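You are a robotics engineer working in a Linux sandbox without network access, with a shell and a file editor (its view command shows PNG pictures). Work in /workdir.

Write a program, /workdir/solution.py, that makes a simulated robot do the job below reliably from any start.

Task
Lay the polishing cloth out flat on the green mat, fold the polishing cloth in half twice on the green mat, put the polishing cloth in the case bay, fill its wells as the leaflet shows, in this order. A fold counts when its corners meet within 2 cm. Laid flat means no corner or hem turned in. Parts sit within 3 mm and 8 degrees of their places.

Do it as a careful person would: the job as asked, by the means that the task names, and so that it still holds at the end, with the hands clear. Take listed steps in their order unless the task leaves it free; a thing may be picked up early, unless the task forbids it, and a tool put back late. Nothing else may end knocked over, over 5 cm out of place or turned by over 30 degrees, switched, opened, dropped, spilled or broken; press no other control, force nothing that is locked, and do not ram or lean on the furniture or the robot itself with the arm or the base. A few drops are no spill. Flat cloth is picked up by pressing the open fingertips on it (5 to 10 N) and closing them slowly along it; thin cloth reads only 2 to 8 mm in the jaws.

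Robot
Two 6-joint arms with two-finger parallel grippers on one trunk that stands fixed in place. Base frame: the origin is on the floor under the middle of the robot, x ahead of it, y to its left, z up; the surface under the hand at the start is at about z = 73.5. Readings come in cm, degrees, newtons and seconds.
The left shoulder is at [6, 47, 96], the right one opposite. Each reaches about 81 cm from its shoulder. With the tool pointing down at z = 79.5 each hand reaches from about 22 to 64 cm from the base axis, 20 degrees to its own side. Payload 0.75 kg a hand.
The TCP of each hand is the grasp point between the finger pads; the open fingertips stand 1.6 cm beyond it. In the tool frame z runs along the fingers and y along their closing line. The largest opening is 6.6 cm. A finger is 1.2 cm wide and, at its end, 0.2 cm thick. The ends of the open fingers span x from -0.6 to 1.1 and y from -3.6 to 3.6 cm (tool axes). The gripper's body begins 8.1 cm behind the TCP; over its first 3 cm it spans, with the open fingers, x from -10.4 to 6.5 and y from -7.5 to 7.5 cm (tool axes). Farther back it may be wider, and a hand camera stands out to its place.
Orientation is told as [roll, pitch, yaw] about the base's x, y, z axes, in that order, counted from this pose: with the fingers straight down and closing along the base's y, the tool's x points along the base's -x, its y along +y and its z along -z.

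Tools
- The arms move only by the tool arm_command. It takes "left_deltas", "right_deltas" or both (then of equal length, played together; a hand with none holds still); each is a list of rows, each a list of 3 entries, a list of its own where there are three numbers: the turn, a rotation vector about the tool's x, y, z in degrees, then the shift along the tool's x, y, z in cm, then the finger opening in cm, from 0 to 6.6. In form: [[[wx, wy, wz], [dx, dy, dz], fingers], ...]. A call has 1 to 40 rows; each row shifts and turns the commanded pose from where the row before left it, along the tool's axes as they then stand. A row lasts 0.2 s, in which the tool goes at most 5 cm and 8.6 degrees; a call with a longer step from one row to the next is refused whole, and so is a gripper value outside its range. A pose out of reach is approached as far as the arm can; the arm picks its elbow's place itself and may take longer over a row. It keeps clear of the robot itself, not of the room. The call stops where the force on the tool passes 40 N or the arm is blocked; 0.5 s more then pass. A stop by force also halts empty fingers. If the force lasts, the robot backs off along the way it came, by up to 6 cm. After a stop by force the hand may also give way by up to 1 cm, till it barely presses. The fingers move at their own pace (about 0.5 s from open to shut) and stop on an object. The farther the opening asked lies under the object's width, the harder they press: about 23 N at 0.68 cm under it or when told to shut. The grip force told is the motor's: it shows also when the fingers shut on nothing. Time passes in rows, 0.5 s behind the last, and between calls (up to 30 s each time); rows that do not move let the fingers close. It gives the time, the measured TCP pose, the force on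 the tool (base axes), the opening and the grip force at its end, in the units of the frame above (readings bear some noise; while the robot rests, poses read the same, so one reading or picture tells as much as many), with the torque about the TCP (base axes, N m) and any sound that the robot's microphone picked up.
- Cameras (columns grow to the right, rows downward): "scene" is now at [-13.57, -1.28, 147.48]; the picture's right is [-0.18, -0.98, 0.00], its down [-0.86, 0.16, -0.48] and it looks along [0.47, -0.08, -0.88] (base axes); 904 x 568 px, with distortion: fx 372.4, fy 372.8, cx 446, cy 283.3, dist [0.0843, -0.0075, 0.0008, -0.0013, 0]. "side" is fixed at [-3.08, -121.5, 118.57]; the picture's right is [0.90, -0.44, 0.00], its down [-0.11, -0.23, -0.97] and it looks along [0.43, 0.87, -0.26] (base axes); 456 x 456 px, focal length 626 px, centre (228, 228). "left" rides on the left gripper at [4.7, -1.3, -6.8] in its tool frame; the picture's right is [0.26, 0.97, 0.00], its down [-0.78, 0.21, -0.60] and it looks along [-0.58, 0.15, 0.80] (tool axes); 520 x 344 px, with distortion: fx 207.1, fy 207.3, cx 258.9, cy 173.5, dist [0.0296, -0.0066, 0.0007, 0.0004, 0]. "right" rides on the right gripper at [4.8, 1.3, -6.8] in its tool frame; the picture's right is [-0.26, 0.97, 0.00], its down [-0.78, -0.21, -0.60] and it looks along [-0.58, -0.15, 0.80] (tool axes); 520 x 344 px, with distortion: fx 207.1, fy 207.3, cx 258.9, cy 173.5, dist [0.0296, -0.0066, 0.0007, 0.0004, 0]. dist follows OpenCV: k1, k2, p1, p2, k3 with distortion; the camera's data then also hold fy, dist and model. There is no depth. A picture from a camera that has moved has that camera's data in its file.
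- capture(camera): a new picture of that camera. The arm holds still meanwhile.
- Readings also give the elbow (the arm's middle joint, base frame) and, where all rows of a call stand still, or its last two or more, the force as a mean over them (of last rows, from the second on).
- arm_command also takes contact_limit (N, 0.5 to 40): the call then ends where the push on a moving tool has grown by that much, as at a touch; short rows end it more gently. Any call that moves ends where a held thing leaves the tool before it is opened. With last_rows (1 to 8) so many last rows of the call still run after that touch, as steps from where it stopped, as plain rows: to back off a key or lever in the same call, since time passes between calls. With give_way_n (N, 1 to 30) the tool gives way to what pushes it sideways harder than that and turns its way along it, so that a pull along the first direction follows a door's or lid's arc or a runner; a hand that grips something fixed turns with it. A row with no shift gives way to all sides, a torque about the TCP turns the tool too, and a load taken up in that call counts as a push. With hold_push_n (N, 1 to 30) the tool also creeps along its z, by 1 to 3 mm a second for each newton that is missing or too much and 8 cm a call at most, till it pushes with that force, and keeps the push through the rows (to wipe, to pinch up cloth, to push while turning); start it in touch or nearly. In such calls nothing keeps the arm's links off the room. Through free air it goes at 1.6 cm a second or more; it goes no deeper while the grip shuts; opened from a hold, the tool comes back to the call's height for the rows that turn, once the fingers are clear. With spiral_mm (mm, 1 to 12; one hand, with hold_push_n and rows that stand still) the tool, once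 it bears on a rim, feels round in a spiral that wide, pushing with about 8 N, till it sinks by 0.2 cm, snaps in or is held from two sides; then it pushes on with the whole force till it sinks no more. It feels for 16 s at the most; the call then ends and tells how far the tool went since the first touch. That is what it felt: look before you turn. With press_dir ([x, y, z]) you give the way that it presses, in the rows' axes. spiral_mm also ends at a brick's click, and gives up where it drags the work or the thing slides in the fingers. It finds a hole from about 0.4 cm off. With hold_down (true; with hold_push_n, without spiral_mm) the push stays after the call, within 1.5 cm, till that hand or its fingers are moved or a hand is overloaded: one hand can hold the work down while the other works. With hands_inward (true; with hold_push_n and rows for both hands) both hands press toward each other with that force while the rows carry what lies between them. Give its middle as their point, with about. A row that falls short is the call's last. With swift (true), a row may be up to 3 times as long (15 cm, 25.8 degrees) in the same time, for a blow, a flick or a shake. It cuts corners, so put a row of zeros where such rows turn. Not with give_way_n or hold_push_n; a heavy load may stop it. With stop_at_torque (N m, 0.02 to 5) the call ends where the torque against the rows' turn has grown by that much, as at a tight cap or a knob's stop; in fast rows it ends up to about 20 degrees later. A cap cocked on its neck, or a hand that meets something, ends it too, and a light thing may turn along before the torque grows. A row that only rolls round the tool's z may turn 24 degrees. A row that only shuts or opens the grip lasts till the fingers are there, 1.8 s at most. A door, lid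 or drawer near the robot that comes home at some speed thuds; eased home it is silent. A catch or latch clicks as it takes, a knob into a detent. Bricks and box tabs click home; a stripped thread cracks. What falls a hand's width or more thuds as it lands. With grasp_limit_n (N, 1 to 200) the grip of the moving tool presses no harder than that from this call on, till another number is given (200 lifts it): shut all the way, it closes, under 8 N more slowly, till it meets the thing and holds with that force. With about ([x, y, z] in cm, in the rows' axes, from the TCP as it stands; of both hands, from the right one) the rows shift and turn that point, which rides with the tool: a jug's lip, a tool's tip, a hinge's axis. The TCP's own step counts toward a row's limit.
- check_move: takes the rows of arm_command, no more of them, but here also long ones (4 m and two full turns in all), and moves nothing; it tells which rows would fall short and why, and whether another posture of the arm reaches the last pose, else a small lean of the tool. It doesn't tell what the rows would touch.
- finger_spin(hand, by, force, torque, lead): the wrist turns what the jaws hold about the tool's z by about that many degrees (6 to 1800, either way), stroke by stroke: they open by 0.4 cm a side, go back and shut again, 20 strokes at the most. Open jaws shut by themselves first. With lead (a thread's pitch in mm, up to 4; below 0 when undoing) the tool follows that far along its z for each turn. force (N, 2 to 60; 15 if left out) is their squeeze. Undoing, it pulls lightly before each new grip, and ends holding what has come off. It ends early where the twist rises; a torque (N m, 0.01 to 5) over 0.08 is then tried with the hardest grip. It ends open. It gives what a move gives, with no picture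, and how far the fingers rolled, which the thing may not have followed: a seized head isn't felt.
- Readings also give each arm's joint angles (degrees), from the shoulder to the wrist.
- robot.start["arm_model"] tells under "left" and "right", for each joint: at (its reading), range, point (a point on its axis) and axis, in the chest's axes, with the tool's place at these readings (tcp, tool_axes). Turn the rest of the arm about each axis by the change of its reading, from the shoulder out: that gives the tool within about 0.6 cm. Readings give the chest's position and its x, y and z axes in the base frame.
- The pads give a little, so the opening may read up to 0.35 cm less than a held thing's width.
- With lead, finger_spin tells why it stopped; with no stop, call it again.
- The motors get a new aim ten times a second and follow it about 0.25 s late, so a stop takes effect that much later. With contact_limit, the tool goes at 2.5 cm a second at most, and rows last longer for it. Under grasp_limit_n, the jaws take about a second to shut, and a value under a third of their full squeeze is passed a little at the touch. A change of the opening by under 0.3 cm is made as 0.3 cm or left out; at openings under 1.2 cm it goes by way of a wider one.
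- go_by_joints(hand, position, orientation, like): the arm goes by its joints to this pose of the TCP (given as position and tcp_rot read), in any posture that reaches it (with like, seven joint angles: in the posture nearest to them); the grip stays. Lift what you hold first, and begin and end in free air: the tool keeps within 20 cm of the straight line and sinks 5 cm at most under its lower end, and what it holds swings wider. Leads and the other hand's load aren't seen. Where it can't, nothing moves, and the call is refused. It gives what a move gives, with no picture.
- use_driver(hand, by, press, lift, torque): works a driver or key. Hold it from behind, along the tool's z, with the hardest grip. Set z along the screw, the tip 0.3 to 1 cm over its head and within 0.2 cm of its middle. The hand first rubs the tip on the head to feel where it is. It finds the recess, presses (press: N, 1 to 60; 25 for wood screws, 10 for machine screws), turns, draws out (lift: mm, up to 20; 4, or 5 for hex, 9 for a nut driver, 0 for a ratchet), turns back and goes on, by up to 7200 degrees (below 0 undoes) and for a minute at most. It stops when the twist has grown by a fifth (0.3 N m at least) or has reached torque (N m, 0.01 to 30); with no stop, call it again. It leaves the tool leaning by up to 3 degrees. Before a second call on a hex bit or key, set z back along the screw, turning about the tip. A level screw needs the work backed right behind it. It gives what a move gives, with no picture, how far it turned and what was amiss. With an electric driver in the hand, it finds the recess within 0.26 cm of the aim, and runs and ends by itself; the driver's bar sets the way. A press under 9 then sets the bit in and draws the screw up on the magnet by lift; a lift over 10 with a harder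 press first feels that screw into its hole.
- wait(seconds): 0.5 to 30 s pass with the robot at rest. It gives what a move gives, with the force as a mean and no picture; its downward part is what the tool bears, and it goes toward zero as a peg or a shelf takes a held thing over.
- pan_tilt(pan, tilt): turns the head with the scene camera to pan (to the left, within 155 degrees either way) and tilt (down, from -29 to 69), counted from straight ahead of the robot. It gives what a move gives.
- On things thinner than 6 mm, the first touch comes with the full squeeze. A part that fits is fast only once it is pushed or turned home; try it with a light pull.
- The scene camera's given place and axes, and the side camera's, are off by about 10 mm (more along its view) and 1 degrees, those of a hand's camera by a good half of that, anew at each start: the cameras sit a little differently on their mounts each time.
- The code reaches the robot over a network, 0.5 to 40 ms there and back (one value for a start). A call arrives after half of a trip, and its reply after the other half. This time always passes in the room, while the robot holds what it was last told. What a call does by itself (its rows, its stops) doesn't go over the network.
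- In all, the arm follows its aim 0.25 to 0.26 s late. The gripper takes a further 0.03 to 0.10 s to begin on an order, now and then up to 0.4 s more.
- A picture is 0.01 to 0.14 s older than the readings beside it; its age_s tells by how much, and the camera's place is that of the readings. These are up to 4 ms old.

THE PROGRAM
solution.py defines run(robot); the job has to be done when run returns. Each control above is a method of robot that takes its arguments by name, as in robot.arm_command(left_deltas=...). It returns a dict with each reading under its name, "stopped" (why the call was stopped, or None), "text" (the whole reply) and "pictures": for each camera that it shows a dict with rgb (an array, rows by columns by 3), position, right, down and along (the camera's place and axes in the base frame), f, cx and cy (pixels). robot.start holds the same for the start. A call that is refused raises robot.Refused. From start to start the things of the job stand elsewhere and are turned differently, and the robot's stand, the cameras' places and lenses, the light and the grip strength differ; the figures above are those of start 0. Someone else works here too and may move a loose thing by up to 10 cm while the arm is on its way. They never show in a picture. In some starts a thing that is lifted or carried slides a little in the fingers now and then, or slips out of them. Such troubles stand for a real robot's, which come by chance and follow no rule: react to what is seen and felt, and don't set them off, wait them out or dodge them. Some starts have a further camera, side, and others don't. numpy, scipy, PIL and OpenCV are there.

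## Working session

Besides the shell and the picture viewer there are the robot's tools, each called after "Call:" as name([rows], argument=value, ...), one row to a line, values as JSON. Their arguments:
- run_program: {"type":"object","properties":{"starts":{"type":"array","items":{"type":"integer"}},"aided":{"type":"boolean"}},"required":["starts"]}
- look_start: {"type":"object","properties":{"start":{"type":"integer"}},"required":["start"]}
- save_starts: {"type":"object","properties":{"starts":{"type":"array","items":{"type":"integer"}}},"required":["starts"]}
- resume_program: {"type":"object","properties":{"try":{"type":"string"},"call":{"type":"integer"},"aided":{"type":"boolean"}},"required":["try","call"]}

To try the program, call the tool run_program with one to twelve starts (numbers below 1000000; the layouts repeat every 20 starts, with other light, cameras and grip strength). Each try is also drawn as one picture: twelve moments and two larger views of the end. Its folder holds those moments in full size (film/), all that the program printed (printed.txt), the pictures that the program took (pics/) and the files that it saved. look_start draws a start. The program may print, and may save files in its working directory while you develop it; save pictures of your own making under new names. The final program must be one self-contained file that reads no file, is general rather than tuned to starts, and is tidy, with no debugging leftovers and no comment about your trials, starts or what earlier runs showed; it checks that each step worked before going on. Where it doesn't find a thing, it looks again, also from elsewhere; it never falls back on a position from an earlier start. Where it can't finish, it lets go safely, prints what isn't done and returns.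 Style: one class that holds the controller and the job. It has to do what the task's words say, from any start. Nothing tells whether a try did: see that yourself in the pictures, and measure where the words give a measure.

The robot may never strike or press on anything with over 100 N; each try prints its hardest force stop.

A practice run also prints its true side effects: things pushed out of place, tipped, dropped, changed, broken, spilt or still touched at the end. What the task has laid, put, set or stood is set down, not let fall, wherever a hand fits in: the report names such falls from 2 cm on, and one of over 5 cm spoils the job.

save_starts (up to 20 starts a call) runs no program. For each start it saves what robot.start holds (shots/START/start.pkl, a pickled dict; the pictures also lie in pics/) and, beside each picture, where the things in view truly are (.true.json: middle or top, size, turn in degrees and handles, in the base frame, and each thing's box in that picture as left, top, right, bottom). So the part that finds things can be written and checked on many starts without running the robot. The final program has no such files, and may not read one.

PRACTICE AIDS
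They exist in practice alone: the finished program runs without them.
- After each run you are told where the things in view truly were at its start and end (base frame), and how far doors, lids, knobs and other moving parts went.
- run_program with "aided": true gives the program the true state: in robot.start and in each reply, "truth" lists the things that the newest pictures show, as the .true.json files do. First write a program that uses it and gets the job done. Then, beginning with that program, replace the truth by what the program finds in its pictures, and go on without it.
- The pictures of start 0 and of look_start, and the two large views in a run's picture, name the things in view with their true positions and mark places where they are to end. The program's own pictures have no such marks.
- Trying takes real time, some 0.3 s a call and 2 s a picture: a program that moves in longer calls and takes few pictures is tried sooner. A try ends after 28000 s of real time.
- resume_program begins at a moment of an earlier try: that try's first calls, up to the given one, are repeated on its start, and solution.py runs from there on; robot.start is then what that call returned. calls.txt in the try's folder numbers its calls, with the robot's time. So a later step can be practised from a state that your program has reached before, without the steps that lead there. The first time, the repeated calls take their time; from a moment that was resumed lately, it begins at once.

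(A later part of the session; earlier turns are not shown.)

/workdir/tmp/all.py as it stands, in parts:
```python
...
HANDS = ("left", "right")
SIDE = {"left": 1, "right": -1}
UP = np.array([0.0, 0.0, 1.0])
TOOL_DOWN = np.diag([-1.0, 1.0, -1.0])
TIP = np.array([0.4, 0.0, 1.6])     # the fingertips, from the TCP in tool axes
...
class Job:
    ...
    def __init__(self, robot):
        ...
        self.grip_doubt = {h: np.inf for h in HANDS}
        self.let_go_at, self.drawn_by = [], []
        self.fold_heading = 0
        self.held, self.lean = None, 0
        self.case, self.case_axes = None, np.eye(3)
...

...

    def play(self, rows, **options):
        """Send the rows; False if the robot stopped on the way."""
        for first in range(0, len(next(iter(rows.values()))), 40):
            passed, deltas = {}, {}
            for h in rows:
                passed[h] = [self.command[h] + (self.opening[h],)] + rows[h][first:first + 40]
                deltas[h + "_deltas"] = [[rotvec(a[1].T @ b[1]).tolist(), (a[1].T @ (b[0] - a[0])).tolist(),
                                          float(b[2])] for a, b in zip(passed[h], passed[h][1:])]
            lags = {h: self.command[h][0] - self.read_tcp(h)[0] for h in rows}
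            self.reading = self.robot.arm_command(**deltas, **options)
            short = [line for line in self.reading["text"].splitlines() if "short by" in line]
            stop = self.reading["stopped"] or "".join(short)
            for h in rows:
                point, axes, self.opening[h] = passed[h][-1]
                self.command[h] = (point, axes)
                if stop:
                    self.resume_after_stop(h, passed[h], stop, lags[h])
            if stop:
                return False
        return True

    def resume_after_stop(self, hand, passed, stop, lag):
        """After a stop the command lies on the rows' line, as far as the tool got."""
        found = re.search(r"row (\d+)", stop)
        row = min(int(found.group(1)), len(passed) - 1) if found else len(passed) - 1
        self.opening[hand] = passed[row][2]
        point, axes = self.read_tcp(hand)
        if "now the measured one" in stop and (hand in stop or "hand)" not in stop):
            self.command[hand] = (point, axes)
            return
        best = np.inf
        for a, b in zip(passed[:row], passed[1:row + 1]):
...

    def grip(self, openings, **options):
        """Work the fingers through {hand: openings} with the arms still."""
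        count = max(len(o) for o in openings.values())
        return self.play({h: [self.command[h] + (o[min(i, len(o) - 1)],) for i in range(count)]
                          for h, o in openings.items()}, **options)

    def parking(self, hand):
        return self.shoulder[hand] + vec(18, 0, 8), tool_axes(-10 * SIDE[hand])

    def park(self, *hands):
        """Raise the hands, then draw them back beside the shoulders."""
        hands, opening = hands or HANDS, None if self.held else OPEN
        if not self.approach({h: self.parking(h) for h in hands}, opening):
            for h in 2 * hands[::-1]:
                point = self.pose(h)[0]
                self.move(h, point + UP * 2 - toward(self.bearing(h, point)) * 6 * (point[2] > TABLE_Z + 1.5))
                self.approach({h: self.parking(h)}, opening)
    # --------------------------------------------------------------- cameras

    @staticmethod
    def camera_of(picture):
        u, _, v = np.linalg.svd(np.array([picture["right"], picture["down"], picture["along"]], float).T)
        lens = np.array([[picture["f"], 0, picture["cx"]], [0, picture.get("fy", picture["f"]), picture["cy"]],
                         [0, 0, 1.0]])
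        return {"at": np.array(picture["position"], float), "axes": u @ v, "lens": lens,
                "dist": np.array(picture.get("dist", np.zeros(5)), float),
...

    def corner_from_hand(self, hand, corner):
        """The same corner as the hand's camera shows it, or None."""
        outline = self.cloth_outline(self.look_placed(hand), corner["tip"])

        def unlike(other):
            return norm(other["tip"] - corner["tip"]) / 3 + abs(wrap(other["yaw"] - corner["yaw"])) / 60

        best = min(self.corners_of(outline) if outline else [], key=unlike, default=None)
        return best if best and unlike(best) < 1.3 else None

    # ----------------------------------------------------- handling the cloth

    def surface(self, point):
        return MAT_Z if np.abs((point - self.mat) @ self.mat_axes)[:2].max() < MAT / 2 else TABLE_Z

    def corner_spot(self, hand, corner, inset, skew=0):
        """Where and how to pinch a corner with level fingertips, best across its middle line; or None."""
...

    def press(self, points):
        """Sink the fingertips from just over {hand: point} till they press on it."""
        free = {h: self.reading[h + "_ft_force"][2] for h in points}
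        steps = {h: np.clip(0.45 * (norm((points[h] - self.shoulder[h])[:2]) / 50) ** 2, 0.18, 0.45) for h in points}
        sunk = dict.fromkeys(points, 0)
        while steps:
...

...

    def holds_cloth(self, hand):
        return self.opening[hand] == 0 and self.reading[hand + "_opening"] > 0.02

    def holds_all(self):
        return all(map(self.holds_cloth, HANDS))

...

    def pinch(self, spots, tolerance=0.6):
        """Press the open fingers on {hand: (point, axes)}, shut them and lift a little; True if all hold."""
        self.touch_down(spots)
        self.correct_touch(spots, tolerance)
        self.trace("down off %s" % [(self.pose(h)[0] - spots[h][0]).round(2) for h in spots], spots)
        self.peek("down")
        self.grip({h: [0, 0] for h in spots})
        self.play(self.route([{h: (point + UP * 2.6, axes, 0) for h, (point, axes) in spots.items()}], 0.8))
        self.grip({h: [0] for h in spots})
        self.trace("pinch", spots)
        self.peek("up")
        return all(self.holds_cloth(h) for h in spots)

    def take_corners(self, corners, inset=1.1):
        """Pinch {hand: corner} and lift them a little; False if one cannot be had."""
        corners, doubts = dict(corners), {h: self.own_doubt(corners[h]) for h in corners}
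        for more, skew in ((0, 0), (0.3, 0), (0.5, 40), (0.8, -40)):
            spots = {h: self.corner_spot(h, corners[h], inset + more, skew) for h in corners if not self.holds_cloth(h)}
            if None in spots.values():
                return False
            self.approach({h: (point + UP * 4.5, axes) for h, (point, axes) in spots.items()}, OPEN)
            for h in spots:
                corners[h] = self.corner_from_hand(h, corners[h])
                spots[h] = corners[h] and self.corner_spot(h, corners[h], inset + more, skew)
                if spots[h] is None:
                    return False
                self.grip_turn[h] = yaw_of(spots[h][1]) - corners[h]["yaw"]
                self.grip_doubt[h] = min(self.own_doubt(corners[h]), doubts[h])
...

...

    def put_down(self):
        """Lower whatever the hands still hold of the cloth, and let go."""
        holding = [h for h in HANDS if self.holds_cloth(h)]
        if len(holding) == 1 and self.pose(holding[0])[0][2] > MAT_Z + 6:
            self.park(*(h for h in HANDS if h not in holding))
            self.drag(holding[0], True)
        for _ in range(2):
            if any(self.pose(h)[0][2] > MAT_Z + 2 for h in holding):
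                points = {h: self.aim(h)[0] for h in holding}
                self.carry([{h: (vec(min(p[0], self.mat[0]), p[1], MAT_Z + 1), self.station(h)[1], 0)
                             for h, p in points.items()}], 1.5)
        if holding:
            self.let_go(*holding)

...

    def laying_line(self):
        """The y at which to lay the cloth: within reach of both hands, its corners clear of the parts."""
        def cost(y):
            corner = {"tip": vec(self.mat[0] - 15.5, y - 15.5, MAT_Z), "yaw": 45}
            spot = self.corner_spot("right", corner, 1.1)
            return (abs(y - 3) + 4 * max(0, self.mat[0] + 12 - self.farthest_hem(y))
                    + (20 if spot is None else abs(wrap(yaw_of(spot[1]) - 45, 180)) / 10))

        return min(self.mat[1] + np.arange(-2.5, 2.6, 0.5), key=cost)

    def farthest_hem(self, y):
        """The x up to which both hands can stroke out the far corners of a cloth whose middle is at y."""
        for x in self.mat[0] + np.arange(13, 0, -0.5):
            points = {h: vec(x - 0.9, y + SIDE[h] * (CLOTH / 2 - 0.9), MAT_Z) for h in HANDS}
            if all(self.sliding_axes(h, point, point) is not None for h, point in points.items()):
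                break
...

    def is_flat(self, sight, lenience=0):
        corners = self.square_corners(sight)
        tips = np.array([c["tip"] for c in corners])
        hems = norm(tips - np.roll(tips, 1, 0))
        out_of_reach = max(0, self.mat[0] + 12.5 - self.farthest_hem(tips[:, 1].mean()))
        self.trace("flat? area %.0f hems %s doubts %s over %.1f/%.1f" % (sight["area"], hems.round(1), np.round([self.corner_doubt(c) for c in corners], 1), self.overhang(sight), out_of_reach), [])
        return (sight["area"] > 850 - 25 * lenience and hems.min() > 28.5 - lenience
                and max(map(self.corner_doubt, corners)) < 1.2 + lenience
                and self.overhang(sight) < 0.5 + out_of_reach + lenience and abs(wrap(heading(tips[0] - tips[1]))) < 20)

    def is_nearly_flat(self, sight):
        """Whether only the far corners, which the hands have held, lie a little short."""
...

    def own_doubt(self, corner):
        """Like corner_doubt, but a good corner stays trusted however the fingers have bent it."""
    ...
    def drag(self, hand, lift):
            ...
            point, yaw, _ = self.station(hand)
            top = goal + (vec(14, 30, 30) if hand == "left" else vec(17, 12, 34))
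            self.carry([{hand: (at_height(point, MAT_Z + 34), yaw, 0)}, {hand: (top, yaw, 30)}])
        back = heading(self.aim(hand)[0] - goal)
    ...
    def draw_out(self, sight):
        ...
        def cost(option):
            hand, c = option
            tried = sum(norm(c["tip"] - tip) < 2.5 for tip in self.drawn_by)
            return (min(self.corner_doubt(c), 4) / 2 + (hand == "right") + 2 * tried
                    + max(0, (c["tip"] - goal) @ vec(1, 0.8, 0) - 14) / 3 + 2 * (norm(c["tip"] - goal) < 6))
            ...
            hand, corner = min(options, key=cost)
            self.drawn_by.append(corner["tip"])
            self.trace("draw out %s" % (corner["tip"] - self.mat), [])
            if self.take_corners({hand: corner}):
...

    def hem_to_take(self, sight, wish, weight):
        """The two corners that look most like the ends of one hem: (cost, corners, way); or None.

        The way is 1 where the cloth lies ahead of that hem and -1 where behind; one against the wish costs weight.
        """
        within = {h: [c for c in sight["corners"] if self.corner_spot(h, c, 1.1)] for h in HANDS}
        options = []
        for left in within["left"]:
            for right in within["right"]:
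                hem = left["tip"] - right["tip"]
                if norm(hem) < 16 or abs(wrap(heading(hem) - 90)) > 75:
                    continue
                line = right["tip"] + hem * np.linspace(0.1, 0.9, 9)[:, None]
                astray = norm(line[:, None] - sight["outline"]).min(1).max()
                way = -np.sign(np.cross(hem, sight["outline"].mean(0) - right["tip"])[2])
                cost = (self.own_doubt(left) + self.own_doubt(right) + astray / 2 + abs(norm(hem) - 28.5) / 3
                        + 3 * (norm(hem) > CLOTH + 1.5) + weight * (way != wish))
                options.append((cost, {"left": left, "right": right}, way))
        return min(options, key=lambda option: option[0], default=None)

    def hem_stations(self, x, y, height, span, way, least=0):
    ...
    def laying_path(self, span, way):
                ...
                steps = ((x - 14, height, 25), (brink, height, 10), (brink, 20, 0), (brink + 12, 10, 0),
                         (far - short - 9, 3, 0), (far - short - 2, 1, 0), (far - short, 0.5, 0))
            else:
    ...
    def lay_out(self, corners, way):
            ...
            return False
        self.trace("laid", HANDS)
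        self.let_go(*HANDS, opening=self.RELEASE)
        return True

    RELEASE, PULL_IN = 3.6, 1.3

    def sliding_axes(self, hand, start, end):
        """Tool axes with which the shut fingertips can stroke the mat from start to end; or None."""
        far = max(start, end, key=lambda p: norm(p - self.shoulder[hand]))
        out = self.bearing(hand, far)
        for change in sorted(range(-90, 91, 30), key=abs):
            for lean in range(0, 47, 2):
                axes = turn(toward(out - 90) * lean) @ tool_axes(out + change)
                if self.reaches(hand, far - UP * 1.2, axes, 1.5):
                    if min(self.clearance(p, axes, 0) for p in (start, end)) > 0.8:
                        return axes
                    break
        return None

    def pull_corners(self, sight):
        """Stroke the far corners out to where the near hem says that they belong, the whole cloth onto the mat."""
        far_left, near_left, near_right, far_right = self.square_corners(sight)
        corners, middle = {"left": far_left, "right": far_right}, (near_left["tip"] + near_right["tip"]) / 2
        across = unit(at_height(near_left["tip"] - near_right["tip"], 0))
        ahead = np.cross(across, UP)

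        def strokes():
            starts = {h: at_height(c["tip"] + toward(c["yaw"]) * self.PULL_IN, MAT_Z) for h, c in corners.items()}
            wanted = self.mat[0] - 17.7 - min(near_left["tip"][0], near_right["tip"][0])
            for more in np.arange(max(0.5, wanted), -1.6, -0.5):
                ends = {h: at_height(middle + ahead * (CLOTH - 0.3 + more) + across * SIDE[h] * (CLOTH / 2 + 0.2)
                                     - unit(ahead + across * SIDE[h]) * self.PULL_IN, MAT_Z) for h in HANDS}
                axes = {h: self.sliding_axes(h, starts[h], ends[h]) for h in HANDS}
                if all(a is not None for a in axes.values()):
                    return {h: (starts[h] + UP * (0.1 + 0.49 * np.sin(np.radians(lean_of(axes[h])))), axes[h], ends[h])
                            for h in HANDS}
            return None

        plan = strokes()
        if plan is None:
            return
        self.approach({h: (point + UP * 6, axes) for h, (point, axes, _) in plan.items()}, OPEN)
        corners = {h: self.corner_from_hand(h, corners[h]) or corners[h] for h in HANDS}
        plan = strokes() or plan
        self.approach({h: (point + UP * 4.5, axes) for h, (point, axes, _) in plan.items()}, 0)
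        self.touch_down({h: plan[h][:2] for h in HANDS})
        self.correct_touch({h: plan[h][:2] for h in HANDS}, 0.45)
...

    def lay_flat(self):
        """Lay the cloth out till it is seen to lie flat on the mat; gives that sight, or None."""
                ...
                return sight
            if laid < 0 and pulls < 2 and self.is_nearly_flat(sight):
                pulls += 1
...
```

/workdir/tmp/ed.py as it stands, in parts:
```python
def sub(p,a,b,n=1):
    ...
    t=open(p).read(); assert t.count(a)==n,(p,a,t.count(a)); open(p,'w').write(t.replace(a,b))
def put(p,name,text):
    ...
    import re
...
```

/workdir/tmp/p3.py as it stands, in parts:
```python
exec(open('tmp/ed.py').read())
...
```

```bash
cd /workdir; rm -rf src_093; cp -r src src_093; cat > tmp/e.py <<'EOF'
exec(open('tmp/ed.py').read())
sub('H','SIDE = {"left": 1, "right": -1}\n','SIDE = {"left": 1, "right": -1}\nOTHER = {"left": "right", "right": "left"}\n')
sub('H','self.let_go_at, self.drawn_by = [], []','self.let_go_at, self.tried = [], []')
put('A','route','''
    @staticmethod
    def rows_between(start, end, step):
        """Rows that lead the hands together from start to end; each is {hand: (TCP point, axes, opening)}."""
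        turns = {h: rotvec(start[h][1].T @ end[h][1]) for h in end}
        count = max(max(norm(end[h][0] - start[h][0]) / step, norm(turns[h]) / 8.3) for h in end)
        count = max(1, int(np.ceil(count)))
        return [{h: (start[h][0] + (end[h][0] - start[h][0]) * f, start[h][1] @ turn(turns[h] * f), end[h][2]) for h in end}
                for f in np.arange(1, count + 1) / count]

    def present_row(self, hands):
        return {h: self.command[h] + (self.opening[h],) for h in hands}

    def route(self, ways, step=4.0):
        """Rows through the waypoints; each is {hand: (point, axes, opening)}, with None for no change."""
        rows = [self.present_row([h for way in ways for h in way])]
        for way in ways:
            goal = dict(rows[-1])
            for h, (point, axes, opening) in way.items():
                pose = goal[h][:2] if point is None else self.tcp_for(h, point, axes)
                goal[h] = pose + (goal[h][2] if opening is None else opening,)
            rows += self.rows_between(rows[-1], goal, step)
        return rows[1:]

    def holds(self, hand):
        return self.opening[hand] == 0 and self.reading[hand + "_opening"] > 0.05
''')
put('A','play','''
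    def play(self, rows, **options):
        """Send the rows; False if the robot stopped on the way.

        It also stops where fingertips leave cloth that they only pressed on; then the rows are taken up again.
        """
        holding, false_stops = list(filter(self.holds, HANDS)), 0
        while rows:
            passed = [self.present_row(rows[0])] + rows[:40]
            deltas = {h + "_deltas": [[rotvec(a[h][1].T @ b[h][1]).tolist(), (a[h][1].T @ (b[h][0] - a[h][0])).tolist(),
                                       float(b[h][2])] for a, b in zip(passed, passed[1:])] for h in rows[0]}
            lags = {h: self.command[h][0] - self.read_tcp(h)[0] for h in rows[0]}
            self.reading = self.robot.arm_command(**deltas, **options)
            stop = self.reading["stopped"] or "".join(line for line in self.reading["text"].splitlines() if "short by" in line)
            found = re.search(r"row (\\d+)", stop)
            last = min(int(found.group(1)) if found else 40, len(passed) - 1)
            for h, (point, axes, self.opening[h]) in passed[last].items():
                self.command[h] = (point, axes)
            if "now the measured one" in stop:
                self.command = {h: self.read_tcp(h) for h in HANDS}
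            elif stop:
                for h in lags:
                    self.place_command(h, [row[h] for row in passed[:last + 1]], h + " hand out of reach" in stop, lags[h])
            rows = rows[last:]
            if stop:
                false_stops += 1
                if "left the tool" not in stop or false_stops > 3 or not all(map(self.holds, holding)):
                    return False
                rows = self.rows_between(self.present_row(lags), passed[last], 1.5) + rows
        return True
''')
put('A','resume_after_stop','''
    def place_command(self, hand, passed, short, lag):
        """After a stop the command lies on the rows' line, as far as the tool got, unless the arm fell short."""
        point, axes = self.read_tcp(hand)
        best = np.inf
        for a, b in zip(passed, passed[1:]):
            for f in np.linspace(0, 1, 11):
                pose = (a[0] + (b[0] - a[0]) * f, a[1] @ turn(rotvec(a[1].T @ b[1]) * f))
                miss = norm(pose[0] - point) + 0.05 * norm(rotvec(pose[1].T @ axes))
                if miss < best:
                    best, self.command[hand] = miss, pose
        if best > 2.5 or short:
            self.command[hand] = (point + lag, axes)
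''')
put('A','grip','''
    def grip(self, openings, **options):
        """Work the fingers through {hand: openings} with the arms still."""
        count = max(len(o) for o in openings.values())
        return self.play([{h: self.command[h] + (o[min(i, len(o) - 1)],) for h, o in openings.items()}
                          for i in range(count)], **options)
''')
put('A','park','''
    def park(self, *hands):
        """Raise the hands, then draw them back beside the shoulders."""
        hands, opening = hands or HANDS, None if self.held else OPEN
        if "left" in hands and self.hands_apart(*map(self.pose, HANDS)) < 5:
            self.move("left", self.aim("left")[0] + vec(0, 12, 3))
        if not self.approach({h: self.parking(h) for h in hands}, opening):
            for h in 2 * hands:
                point = self.pose(h)[0]
                self.move(h, point + UP * 2 - toward(self.bearing(h, point)) * 6 * (point[2] > TABLE_Z + 1.5))
                self.approach({h: self.parking(h)}, opening)
        for h in hands:
            if norm(self.pose(h)[0] - self.aim(h)[0]) > 2:
                self.command[h] = self.read_tcp(h)
                self.approach({h: self.parking(h)}, opening)
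''')
import re
for f in ('40_cloth_hand','45_flat','50_fold'):
    t=open(f'src/{f}.py').read(); open(f'src/{f}.py','w').write(t.replace('self.holds_cloth','self.holds'))
put('CH','holds_cloth','')
put('CS','corner_from_hand','''
    def corner_from_hand(self, hand, corner):
        """The same corner as the hand's camera shows it, or None if the cloth's edge is not there."""
        outline = self.cloth_outline(self.look_placed(hand), corner["tip"])
        if outline is None:
            return None

        def unlike(other):
            return norm(other["tip"] - corner["tip"]) / 3 + abs(wrap(other["yaw"] - corner["yaw"])) / 60

        best = min(self.corners_of(outline), key=unlike, default=None)
        if best and unlike(best) < 1.3:
            return best
        near = outline[0][outline[1] & (norm(outline[0] - corner["tip"]) < 2)]
        return dict(corner, tip=near[(near @ toward(corner["yaw"])).argmin()]) if len(near) else None
''')
sub('CH','''        steps = {h: np.clip(0.45 * (norm((points[h] - self.shoulder[h])[:2]) / 50) ** 2, 0.18, 0.45) for h in points}
''','''        steps = {h: self.pressing_step(h, points[h]) for h in points}
''')
sub('CH','''    def press(self, points):''','''    def pressing_step(self, hand, point):
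        """How far the command sinks for a few newtons more; the arm is softer farther out."""
        return np.clip(0.45 * (norm((point - self.shoulder[hand])[:2]) / 50) ** 2, 0.18, 0.45)

    def press(self, points):''')
put('CH','pinch','''
    def pinch(self, spots, tolerance=0.6):
        """Press the open fingers on {hand: (point, axes)}, shut them and lift a little; True if all hold."""
        self.touch_down(spots)
        self.correct_touch(spots, tolerance)
        self.trace("down off %s" % [(self.pose(h)[0] - spots[h][0]).round(2) for h in spots], spots)
        self.peek("down")
        if any(norm(self.pose(h)[0] - spots[h][0]) > 3.5 for h in spots):
            self.lift_off(*spots)
            return False
        eased = {h: (self.aim(h)[0] + UP * 0.6 * self.pressing_step(h, spots[h][0]), self.aim(h)[1], 0) for h in spots}
        if not self.play(self.route([eased, eased])):
            self.press({h: point for h, (point, _) in spots.items()})
            self.grip({h: [0, 0] for h in spots})
        self.play(self.route([{h: (point + UP * 2.6, axes, 0) for h, (point, axes) in spots.items()}], 0.8))
        self.grip({h: [0] for h in spots})
        self.trace("pinch", spots)
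        self.peek("up")
        return all(map(self.holds, spots))

    def corner_spots(self, corners, inset, skew=0):
        """Spots for pinching {hand: corner} with the grippers clear of each other, or None."""
        spots = {h: corner and self.corner_spot(h, corner, inset, skew) for h, corner in corners.items()}
        if None in spots.values():
            return None
        return spots if self.hands_apart(*(spots.get(h, self.pose(h)) for h in HANDS)) > 2 else None
''')
put('CH','take_corners','''
    def take_corners(self, corners):
        """Pinch {hand: corner} and lift them a little; False if one cannot be had."""
        self.tried = self.tried[-6:] + [c["tip"] for c in corners.values()]
        doubts = {h: self.own_doubt(corners[h]) for h in corners}
        for more, skew in ((0, 0), (0.3, 0), (0.5, 40), (0.8, -40)):
            spots = self.corner_spots(corners, 1.1 + more, skew)
            if spots is None:
                return False
            self.approach({h: (point + UP * 4.5, axes) for h, (point, axes) in spots.items()}, OPEN)
            corners = {h: self.corner_from_hand(h, corners[h]) for h in corners}
            spots = self.corner_spots(corners, 1.1 + more, skew)
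            if spots is None:
                return False
            for h in spots:
                self.grip_turn[h] = yaw_of(spots[h][1]) - corners[h]["yaw"]
                self.grip_doubt[h] = min(self.own_doubt(corners[h]), doubts[h])
            self.approach({h: (point + UP * 4, axes) for h, (point, axes) in spots.items()}, 4.6 + 2 * more)
            if self.pinch(spots):
                return True
            corners = {h: corners[h] for h in corners if not self.holds(h)}
        return False
''')
put('CH','put_down','''
    def put_down(self):
        """Lower whatever the hands still hold of the cloth onto the mat, and let go."""
        holding = list(filter(self.holds, HANDS))
        if any(p[2] > MAT_Z + 6 or p[0] < self.mat[0] - TABLE_EDGE + 2 for p, _ in map(self.pose, holding)):
            holding = holding[:1]
            self.grip({OTHER[holding[0]]: [3, OPEN, OPEN]})
            self.park(OTHER[holding[0]])
            self.drag(holding[0], True)
        if holding:
            self.play(self.route([{h: (at_height(self.aim(h)[0], MAT_Z + 0.5), self.aim(h)[1], None) for h in holding}], 1.5))
            self.let_go(*holding)
''')
# ---- flat
put('FL','laying_line','''
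    def laying_line(self):
        """The y at which to lay the cloth: within reach of both hands, its corners clear of the parts."""
        def cost(y):
            corner = {"tip": vec(self.mat[0] - 15.5, y - 15.5, MAT_Z), "yaw": 45}
            spot = self.corner_spot("right", corner, 1.1)
            return (abs(y - self.mat[1]) + 4 * max(0, self.mat[0] + 12.5 - self.farthest_hem(y))
                    + (20 if spot is None else abs(wrap(yaw_of(spot[1]) - 45, 180)) / 10))

        if self.line is None:
            self.line = min(self.mat[1] + np.arange(-2.4, 2.5, 0.8), key=cost)
        return self.line
''')
sub('H','self.fold_heading = 0\n','self.line, self.fold_heading = None, 0\n')
put('FL','is_flat','''
    def is_flat(self, sight, lenience=0):
        corners = self.square_corners(sight)
        tips = np.array([c["tip"] for c in corners])
        hems = norm(tips - np.roll(tips, 1, 0))
        self.trace("flat? area %.0f hems %s angles %s blunt %s over %.1f" % (sight["area"], hems.round(1), np.round([c["angle"] for c in corners]), np.round([c["blunt"] for c in corners], 1), self.overhang(sight)), [])
        return (sight["area"] > 862 - 15 * lenience and hems.min() > 28.5 - lenience / 2
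                and all(60 < c["angle"] < 105 and c["blunt"] < 0.8 for c in corners)
                and self.overhang(sight) < 0.6 + lenience and abs(wrap(heading(tips[0] - tips[1]))) < 15)
''')
put('FL','is_nearly_flat','''
    def is_nearly_flat(self, sight, pulled):
        """Whether pulling the far corners would do: they lie a little short, or the whole cloth lies too near."""
        corners = self.square_corners(sight)
        tips = np.array([c["tip"] for c in corners])
        return (sight["area"] > 740 and norm(tips - np.roll(tips, 1, 0)).min() > 24.5
                and all(self.corner_doubt(c) < 1.5 or c["tip"][0] < self.mat[0] - TABLE_EDGE + 1 for c in corners[1:3])
                and all(self.own_doubt(c) < 2.5 and not (pulled and c["angle"] > 105) for c in corners[::3]))
''')
sub('FL','''    def own_doubt(self, corner):''','''    def tries_at(self, corner):
        return sum(norm(corner["tip"] - tip) < 1.5 for tip in self.tried)

    def own_doubt(self, corner):''')
sub('FL','''            top = goal + (vec(14, 30, 30) if hand == "left" else vec(17, 12, 34))
''','''            tops = [goal + UP * 32 + (vec(14, 30, 0) if hand == "left" else vec(17, 14, 0)) * share
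                    for share in np.arange(1, 0, -0.1)]
            top = next((p for p in tops if self.leaning(hand, p + toward(45) * 2, yaw, 30) is not None), tops[-1])
''')
sub('FL','''            tried = sum(norm(c["tip"] - tip) < 2.5 for tip in self.drawn_by)
''','')
sub('FL','(hand == "right") + 2 * tried','(hand == "right") + 2 * self.tries_at(c)')
sub('FL','''            self.drawn_by.append(corner["tip"])
''','')
put('FL','hem_to_take','''
    def hem_to_take(self, sight, wish, weight):
        """The two corners that look most like the ends of one hem: (cost, corners, way); or None.

        The way is 1 where the cloth lies ahead of that hem and -1 where behind; one against the wish costs weight.
        """
        options = []
        for left, right in permutations(sight["corners"], 2):
            hem = left["tip"] - right["tip"]
            if norm(hem) < 16 or abs(wrap(heading(hem) - 90)) > 75:
                continue
            line = right["tip"] + hem * np.linspace(0.1, 0.9, 9)[:, None]
            astray = norm(line[:, None] - sight["outline"]).min(1).max()
            way = -np.sign(np.cross(hem, sight["outline"].mean(0) - right["tip"])[2])
            cost = (sum(self.own_doubt(c) + 2 * self.tries_at(c) for c in (left, right)) + astray / 2
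                    + abs(norm(hem) - 28.5) / 3 + 3 * (norm(hem) > CLOTH + 1.5) + weight * (way != wish))
            options.append((cost, {"left": left, "right": right}, way))
        options.sort(key=lambda option: option[0])
        return next((option for option in options if self.corner_spots(option[1], 1.1)), None)
''')
sub('H','import re\n','import re\nfrom itertools import permutations\n')
sub('FL','''(far - short - 9, 3, 0), (far - short - 2, 1, 0), (far - short, 0.5, 0))''','''(far - short - 9, 3.5, 0), (far - short + 0.3, 1.8, 0), (far - short, 0.3, 0))''')
sub('FL','''        self.trace("laid", HANDS)
        self.let_go(*HANDS, opening=self.RELEASE)
        return True

    RELEASE, PULL_IN = 3.6, 1.3
''','''        self.trace("laid", HANDS)
        if way > 0:
            outline = self.cloth_outline(self.look("scene"))
            if outline is None or np.percentile(outline[0][:, 0], 85) < self.mat[0] - TABLE_EDGE + 16:
                return False
        self.let_go(*HANDS, opening=3.6)
        return True
''')
put('FL','sliding_axes','''
    def sliding_axes(self, hand, start, end):
        """Tool axes with which the shut fingertips can stroke the mat from start to end; or None."""
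        far = max(start, end, key=lambda p: norm(p - self.shoulder[hand]))
        out = self.bearing(hand, far)
        for change in sorted(range(-90, 91, 30), key=abs):
            leaning = [turn(toward(out - 90) * lean) @ tool_axes(out + change) for lean in range(0, 47, 3)]
            if any(self.reaches(hand, far - UP * 1.2, axes, 1.5) for axes in leaning[-2:] + leaning[:1]):
                axes = next(axes for margin in (4, 2.5, 1.5) for axes in leaning if self.reaches(hand, far - UP * 1.2, axes, margin))
                if min(self.clearance(p, axes, 0) for p in (start, end)) > 0.8:
                    return axes
        return None

    def corner_stroke(self, hand, corner, goal):
        """The stroke (start, axes, end) that brings a far corner to goal; None if there is none.

        Where the corner is out of reach, the fingertips push it ahead from a place farther back on the side hem.
        """
        for back, short in [(0, 0), (0, 0.4), (0, 0.8)] + [(back, 0.4) for back in np.arange(1.5, 16, 1.5)]:
            inward = -135 * SIDE[hand]
            turned = np.clip(wrap(corner["yaw"] - inward), -5, 5) if back else wrap(corner["yaw"] - inward)
            start = at_height(corner["tip"] + toward(inward + turned) * 1.3 - toward(turned) * back, MAT_Z)
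            end = goal + toward(inward) * 1.3 - vec(back + short, 0, 0)
            axes = self.sliding_axes(hand, start, end)
            if axes is not None:
                return start + UP * (0.1 + 0.49 * np.sin(np.radians(lean_of(axes)))), axes, end
        return None
''')
put('FL','pull_corners','''
    def pull_corners(self, sight):
        """Stroke the far corners out to where they belong, which draws the whole cloth onto the mat."""
        far_left, near_left, near_right, far_right = self.square_corners(sight)
        corners, near = {"left": far_left, "right": far_right}, np.array([near_left["tip"], near_right["tip"]])
        middle = vec(np.clip(near[:, 0].max() + CLOTH + 0.2, self.mat[0] + 12.4, self.mat[0] + 17),
                     np.clip(near[:, 1].mean(), self.mat[1] - 2.4, self.mat[1] + 2), MAT_Z)

        def strokes():
            plan = {h: self.corner_stroke(h, corners[h], middle + vec(0, SIDE[h] * (CLOTH / 2 + 0.1), 0)) for h in HANDS}
            return None if None in plan.values() else plan

        plan = strokes()
        if plan is None:
            return
        self.approach({h: (point + UP * 6, axes) for h, (point, axes, _) in plan.items()}, OPEN)
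        corners = {h: self.corner_from_hand(h, corners[h]) for h in HANDS}
        plan = None if None in corners.values() else strokes()
        if plan is None:
            return
        self.trace("strokes %s" % [((p - self.mat)[:2].round(1), (e - self.mat)[:2].round(1)) for p, _, e in plan.values()], [])
        self.approach({h: (point + UP * 4.5, axes) for h, (point, axes, _) in plan.items()}, 0)
        self.touch_down({h: plan[h][:2] for h in HANDS})
        self.correct_touch({h: plan[h][:2] for h in HANDS}, 0.45)
        self.slide({h: plan[h][2] for h in HANDS})
        self.lift_off(*HANDS)
''')
sub('FL','if laid < 0 and pulls < 2 and self.is_nearly_flat(sight):','if pulls < 2 and self.is_nearly_flat(sight, pulls):')
sub('FL','''    def lay_flat(self):''','''    def unfold(self, sight, way):
        """Hang a folded cloth up by its corner that lies toward the heading way, and draw it out."""
        corner = self.box_corner(sight, way)
        if self.take_corners({"left": corner}):
            self.grip_doubt["left"] = 0
            self.drag("left", True)
        self.put_down()

    def lay_flat(self):''')
EOF
python3 tmp/e.py && grep -n "holds_cloth\|drawn_by\|resume_after" src/*.py dev.py mock.py
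```

```text
(no output)
```

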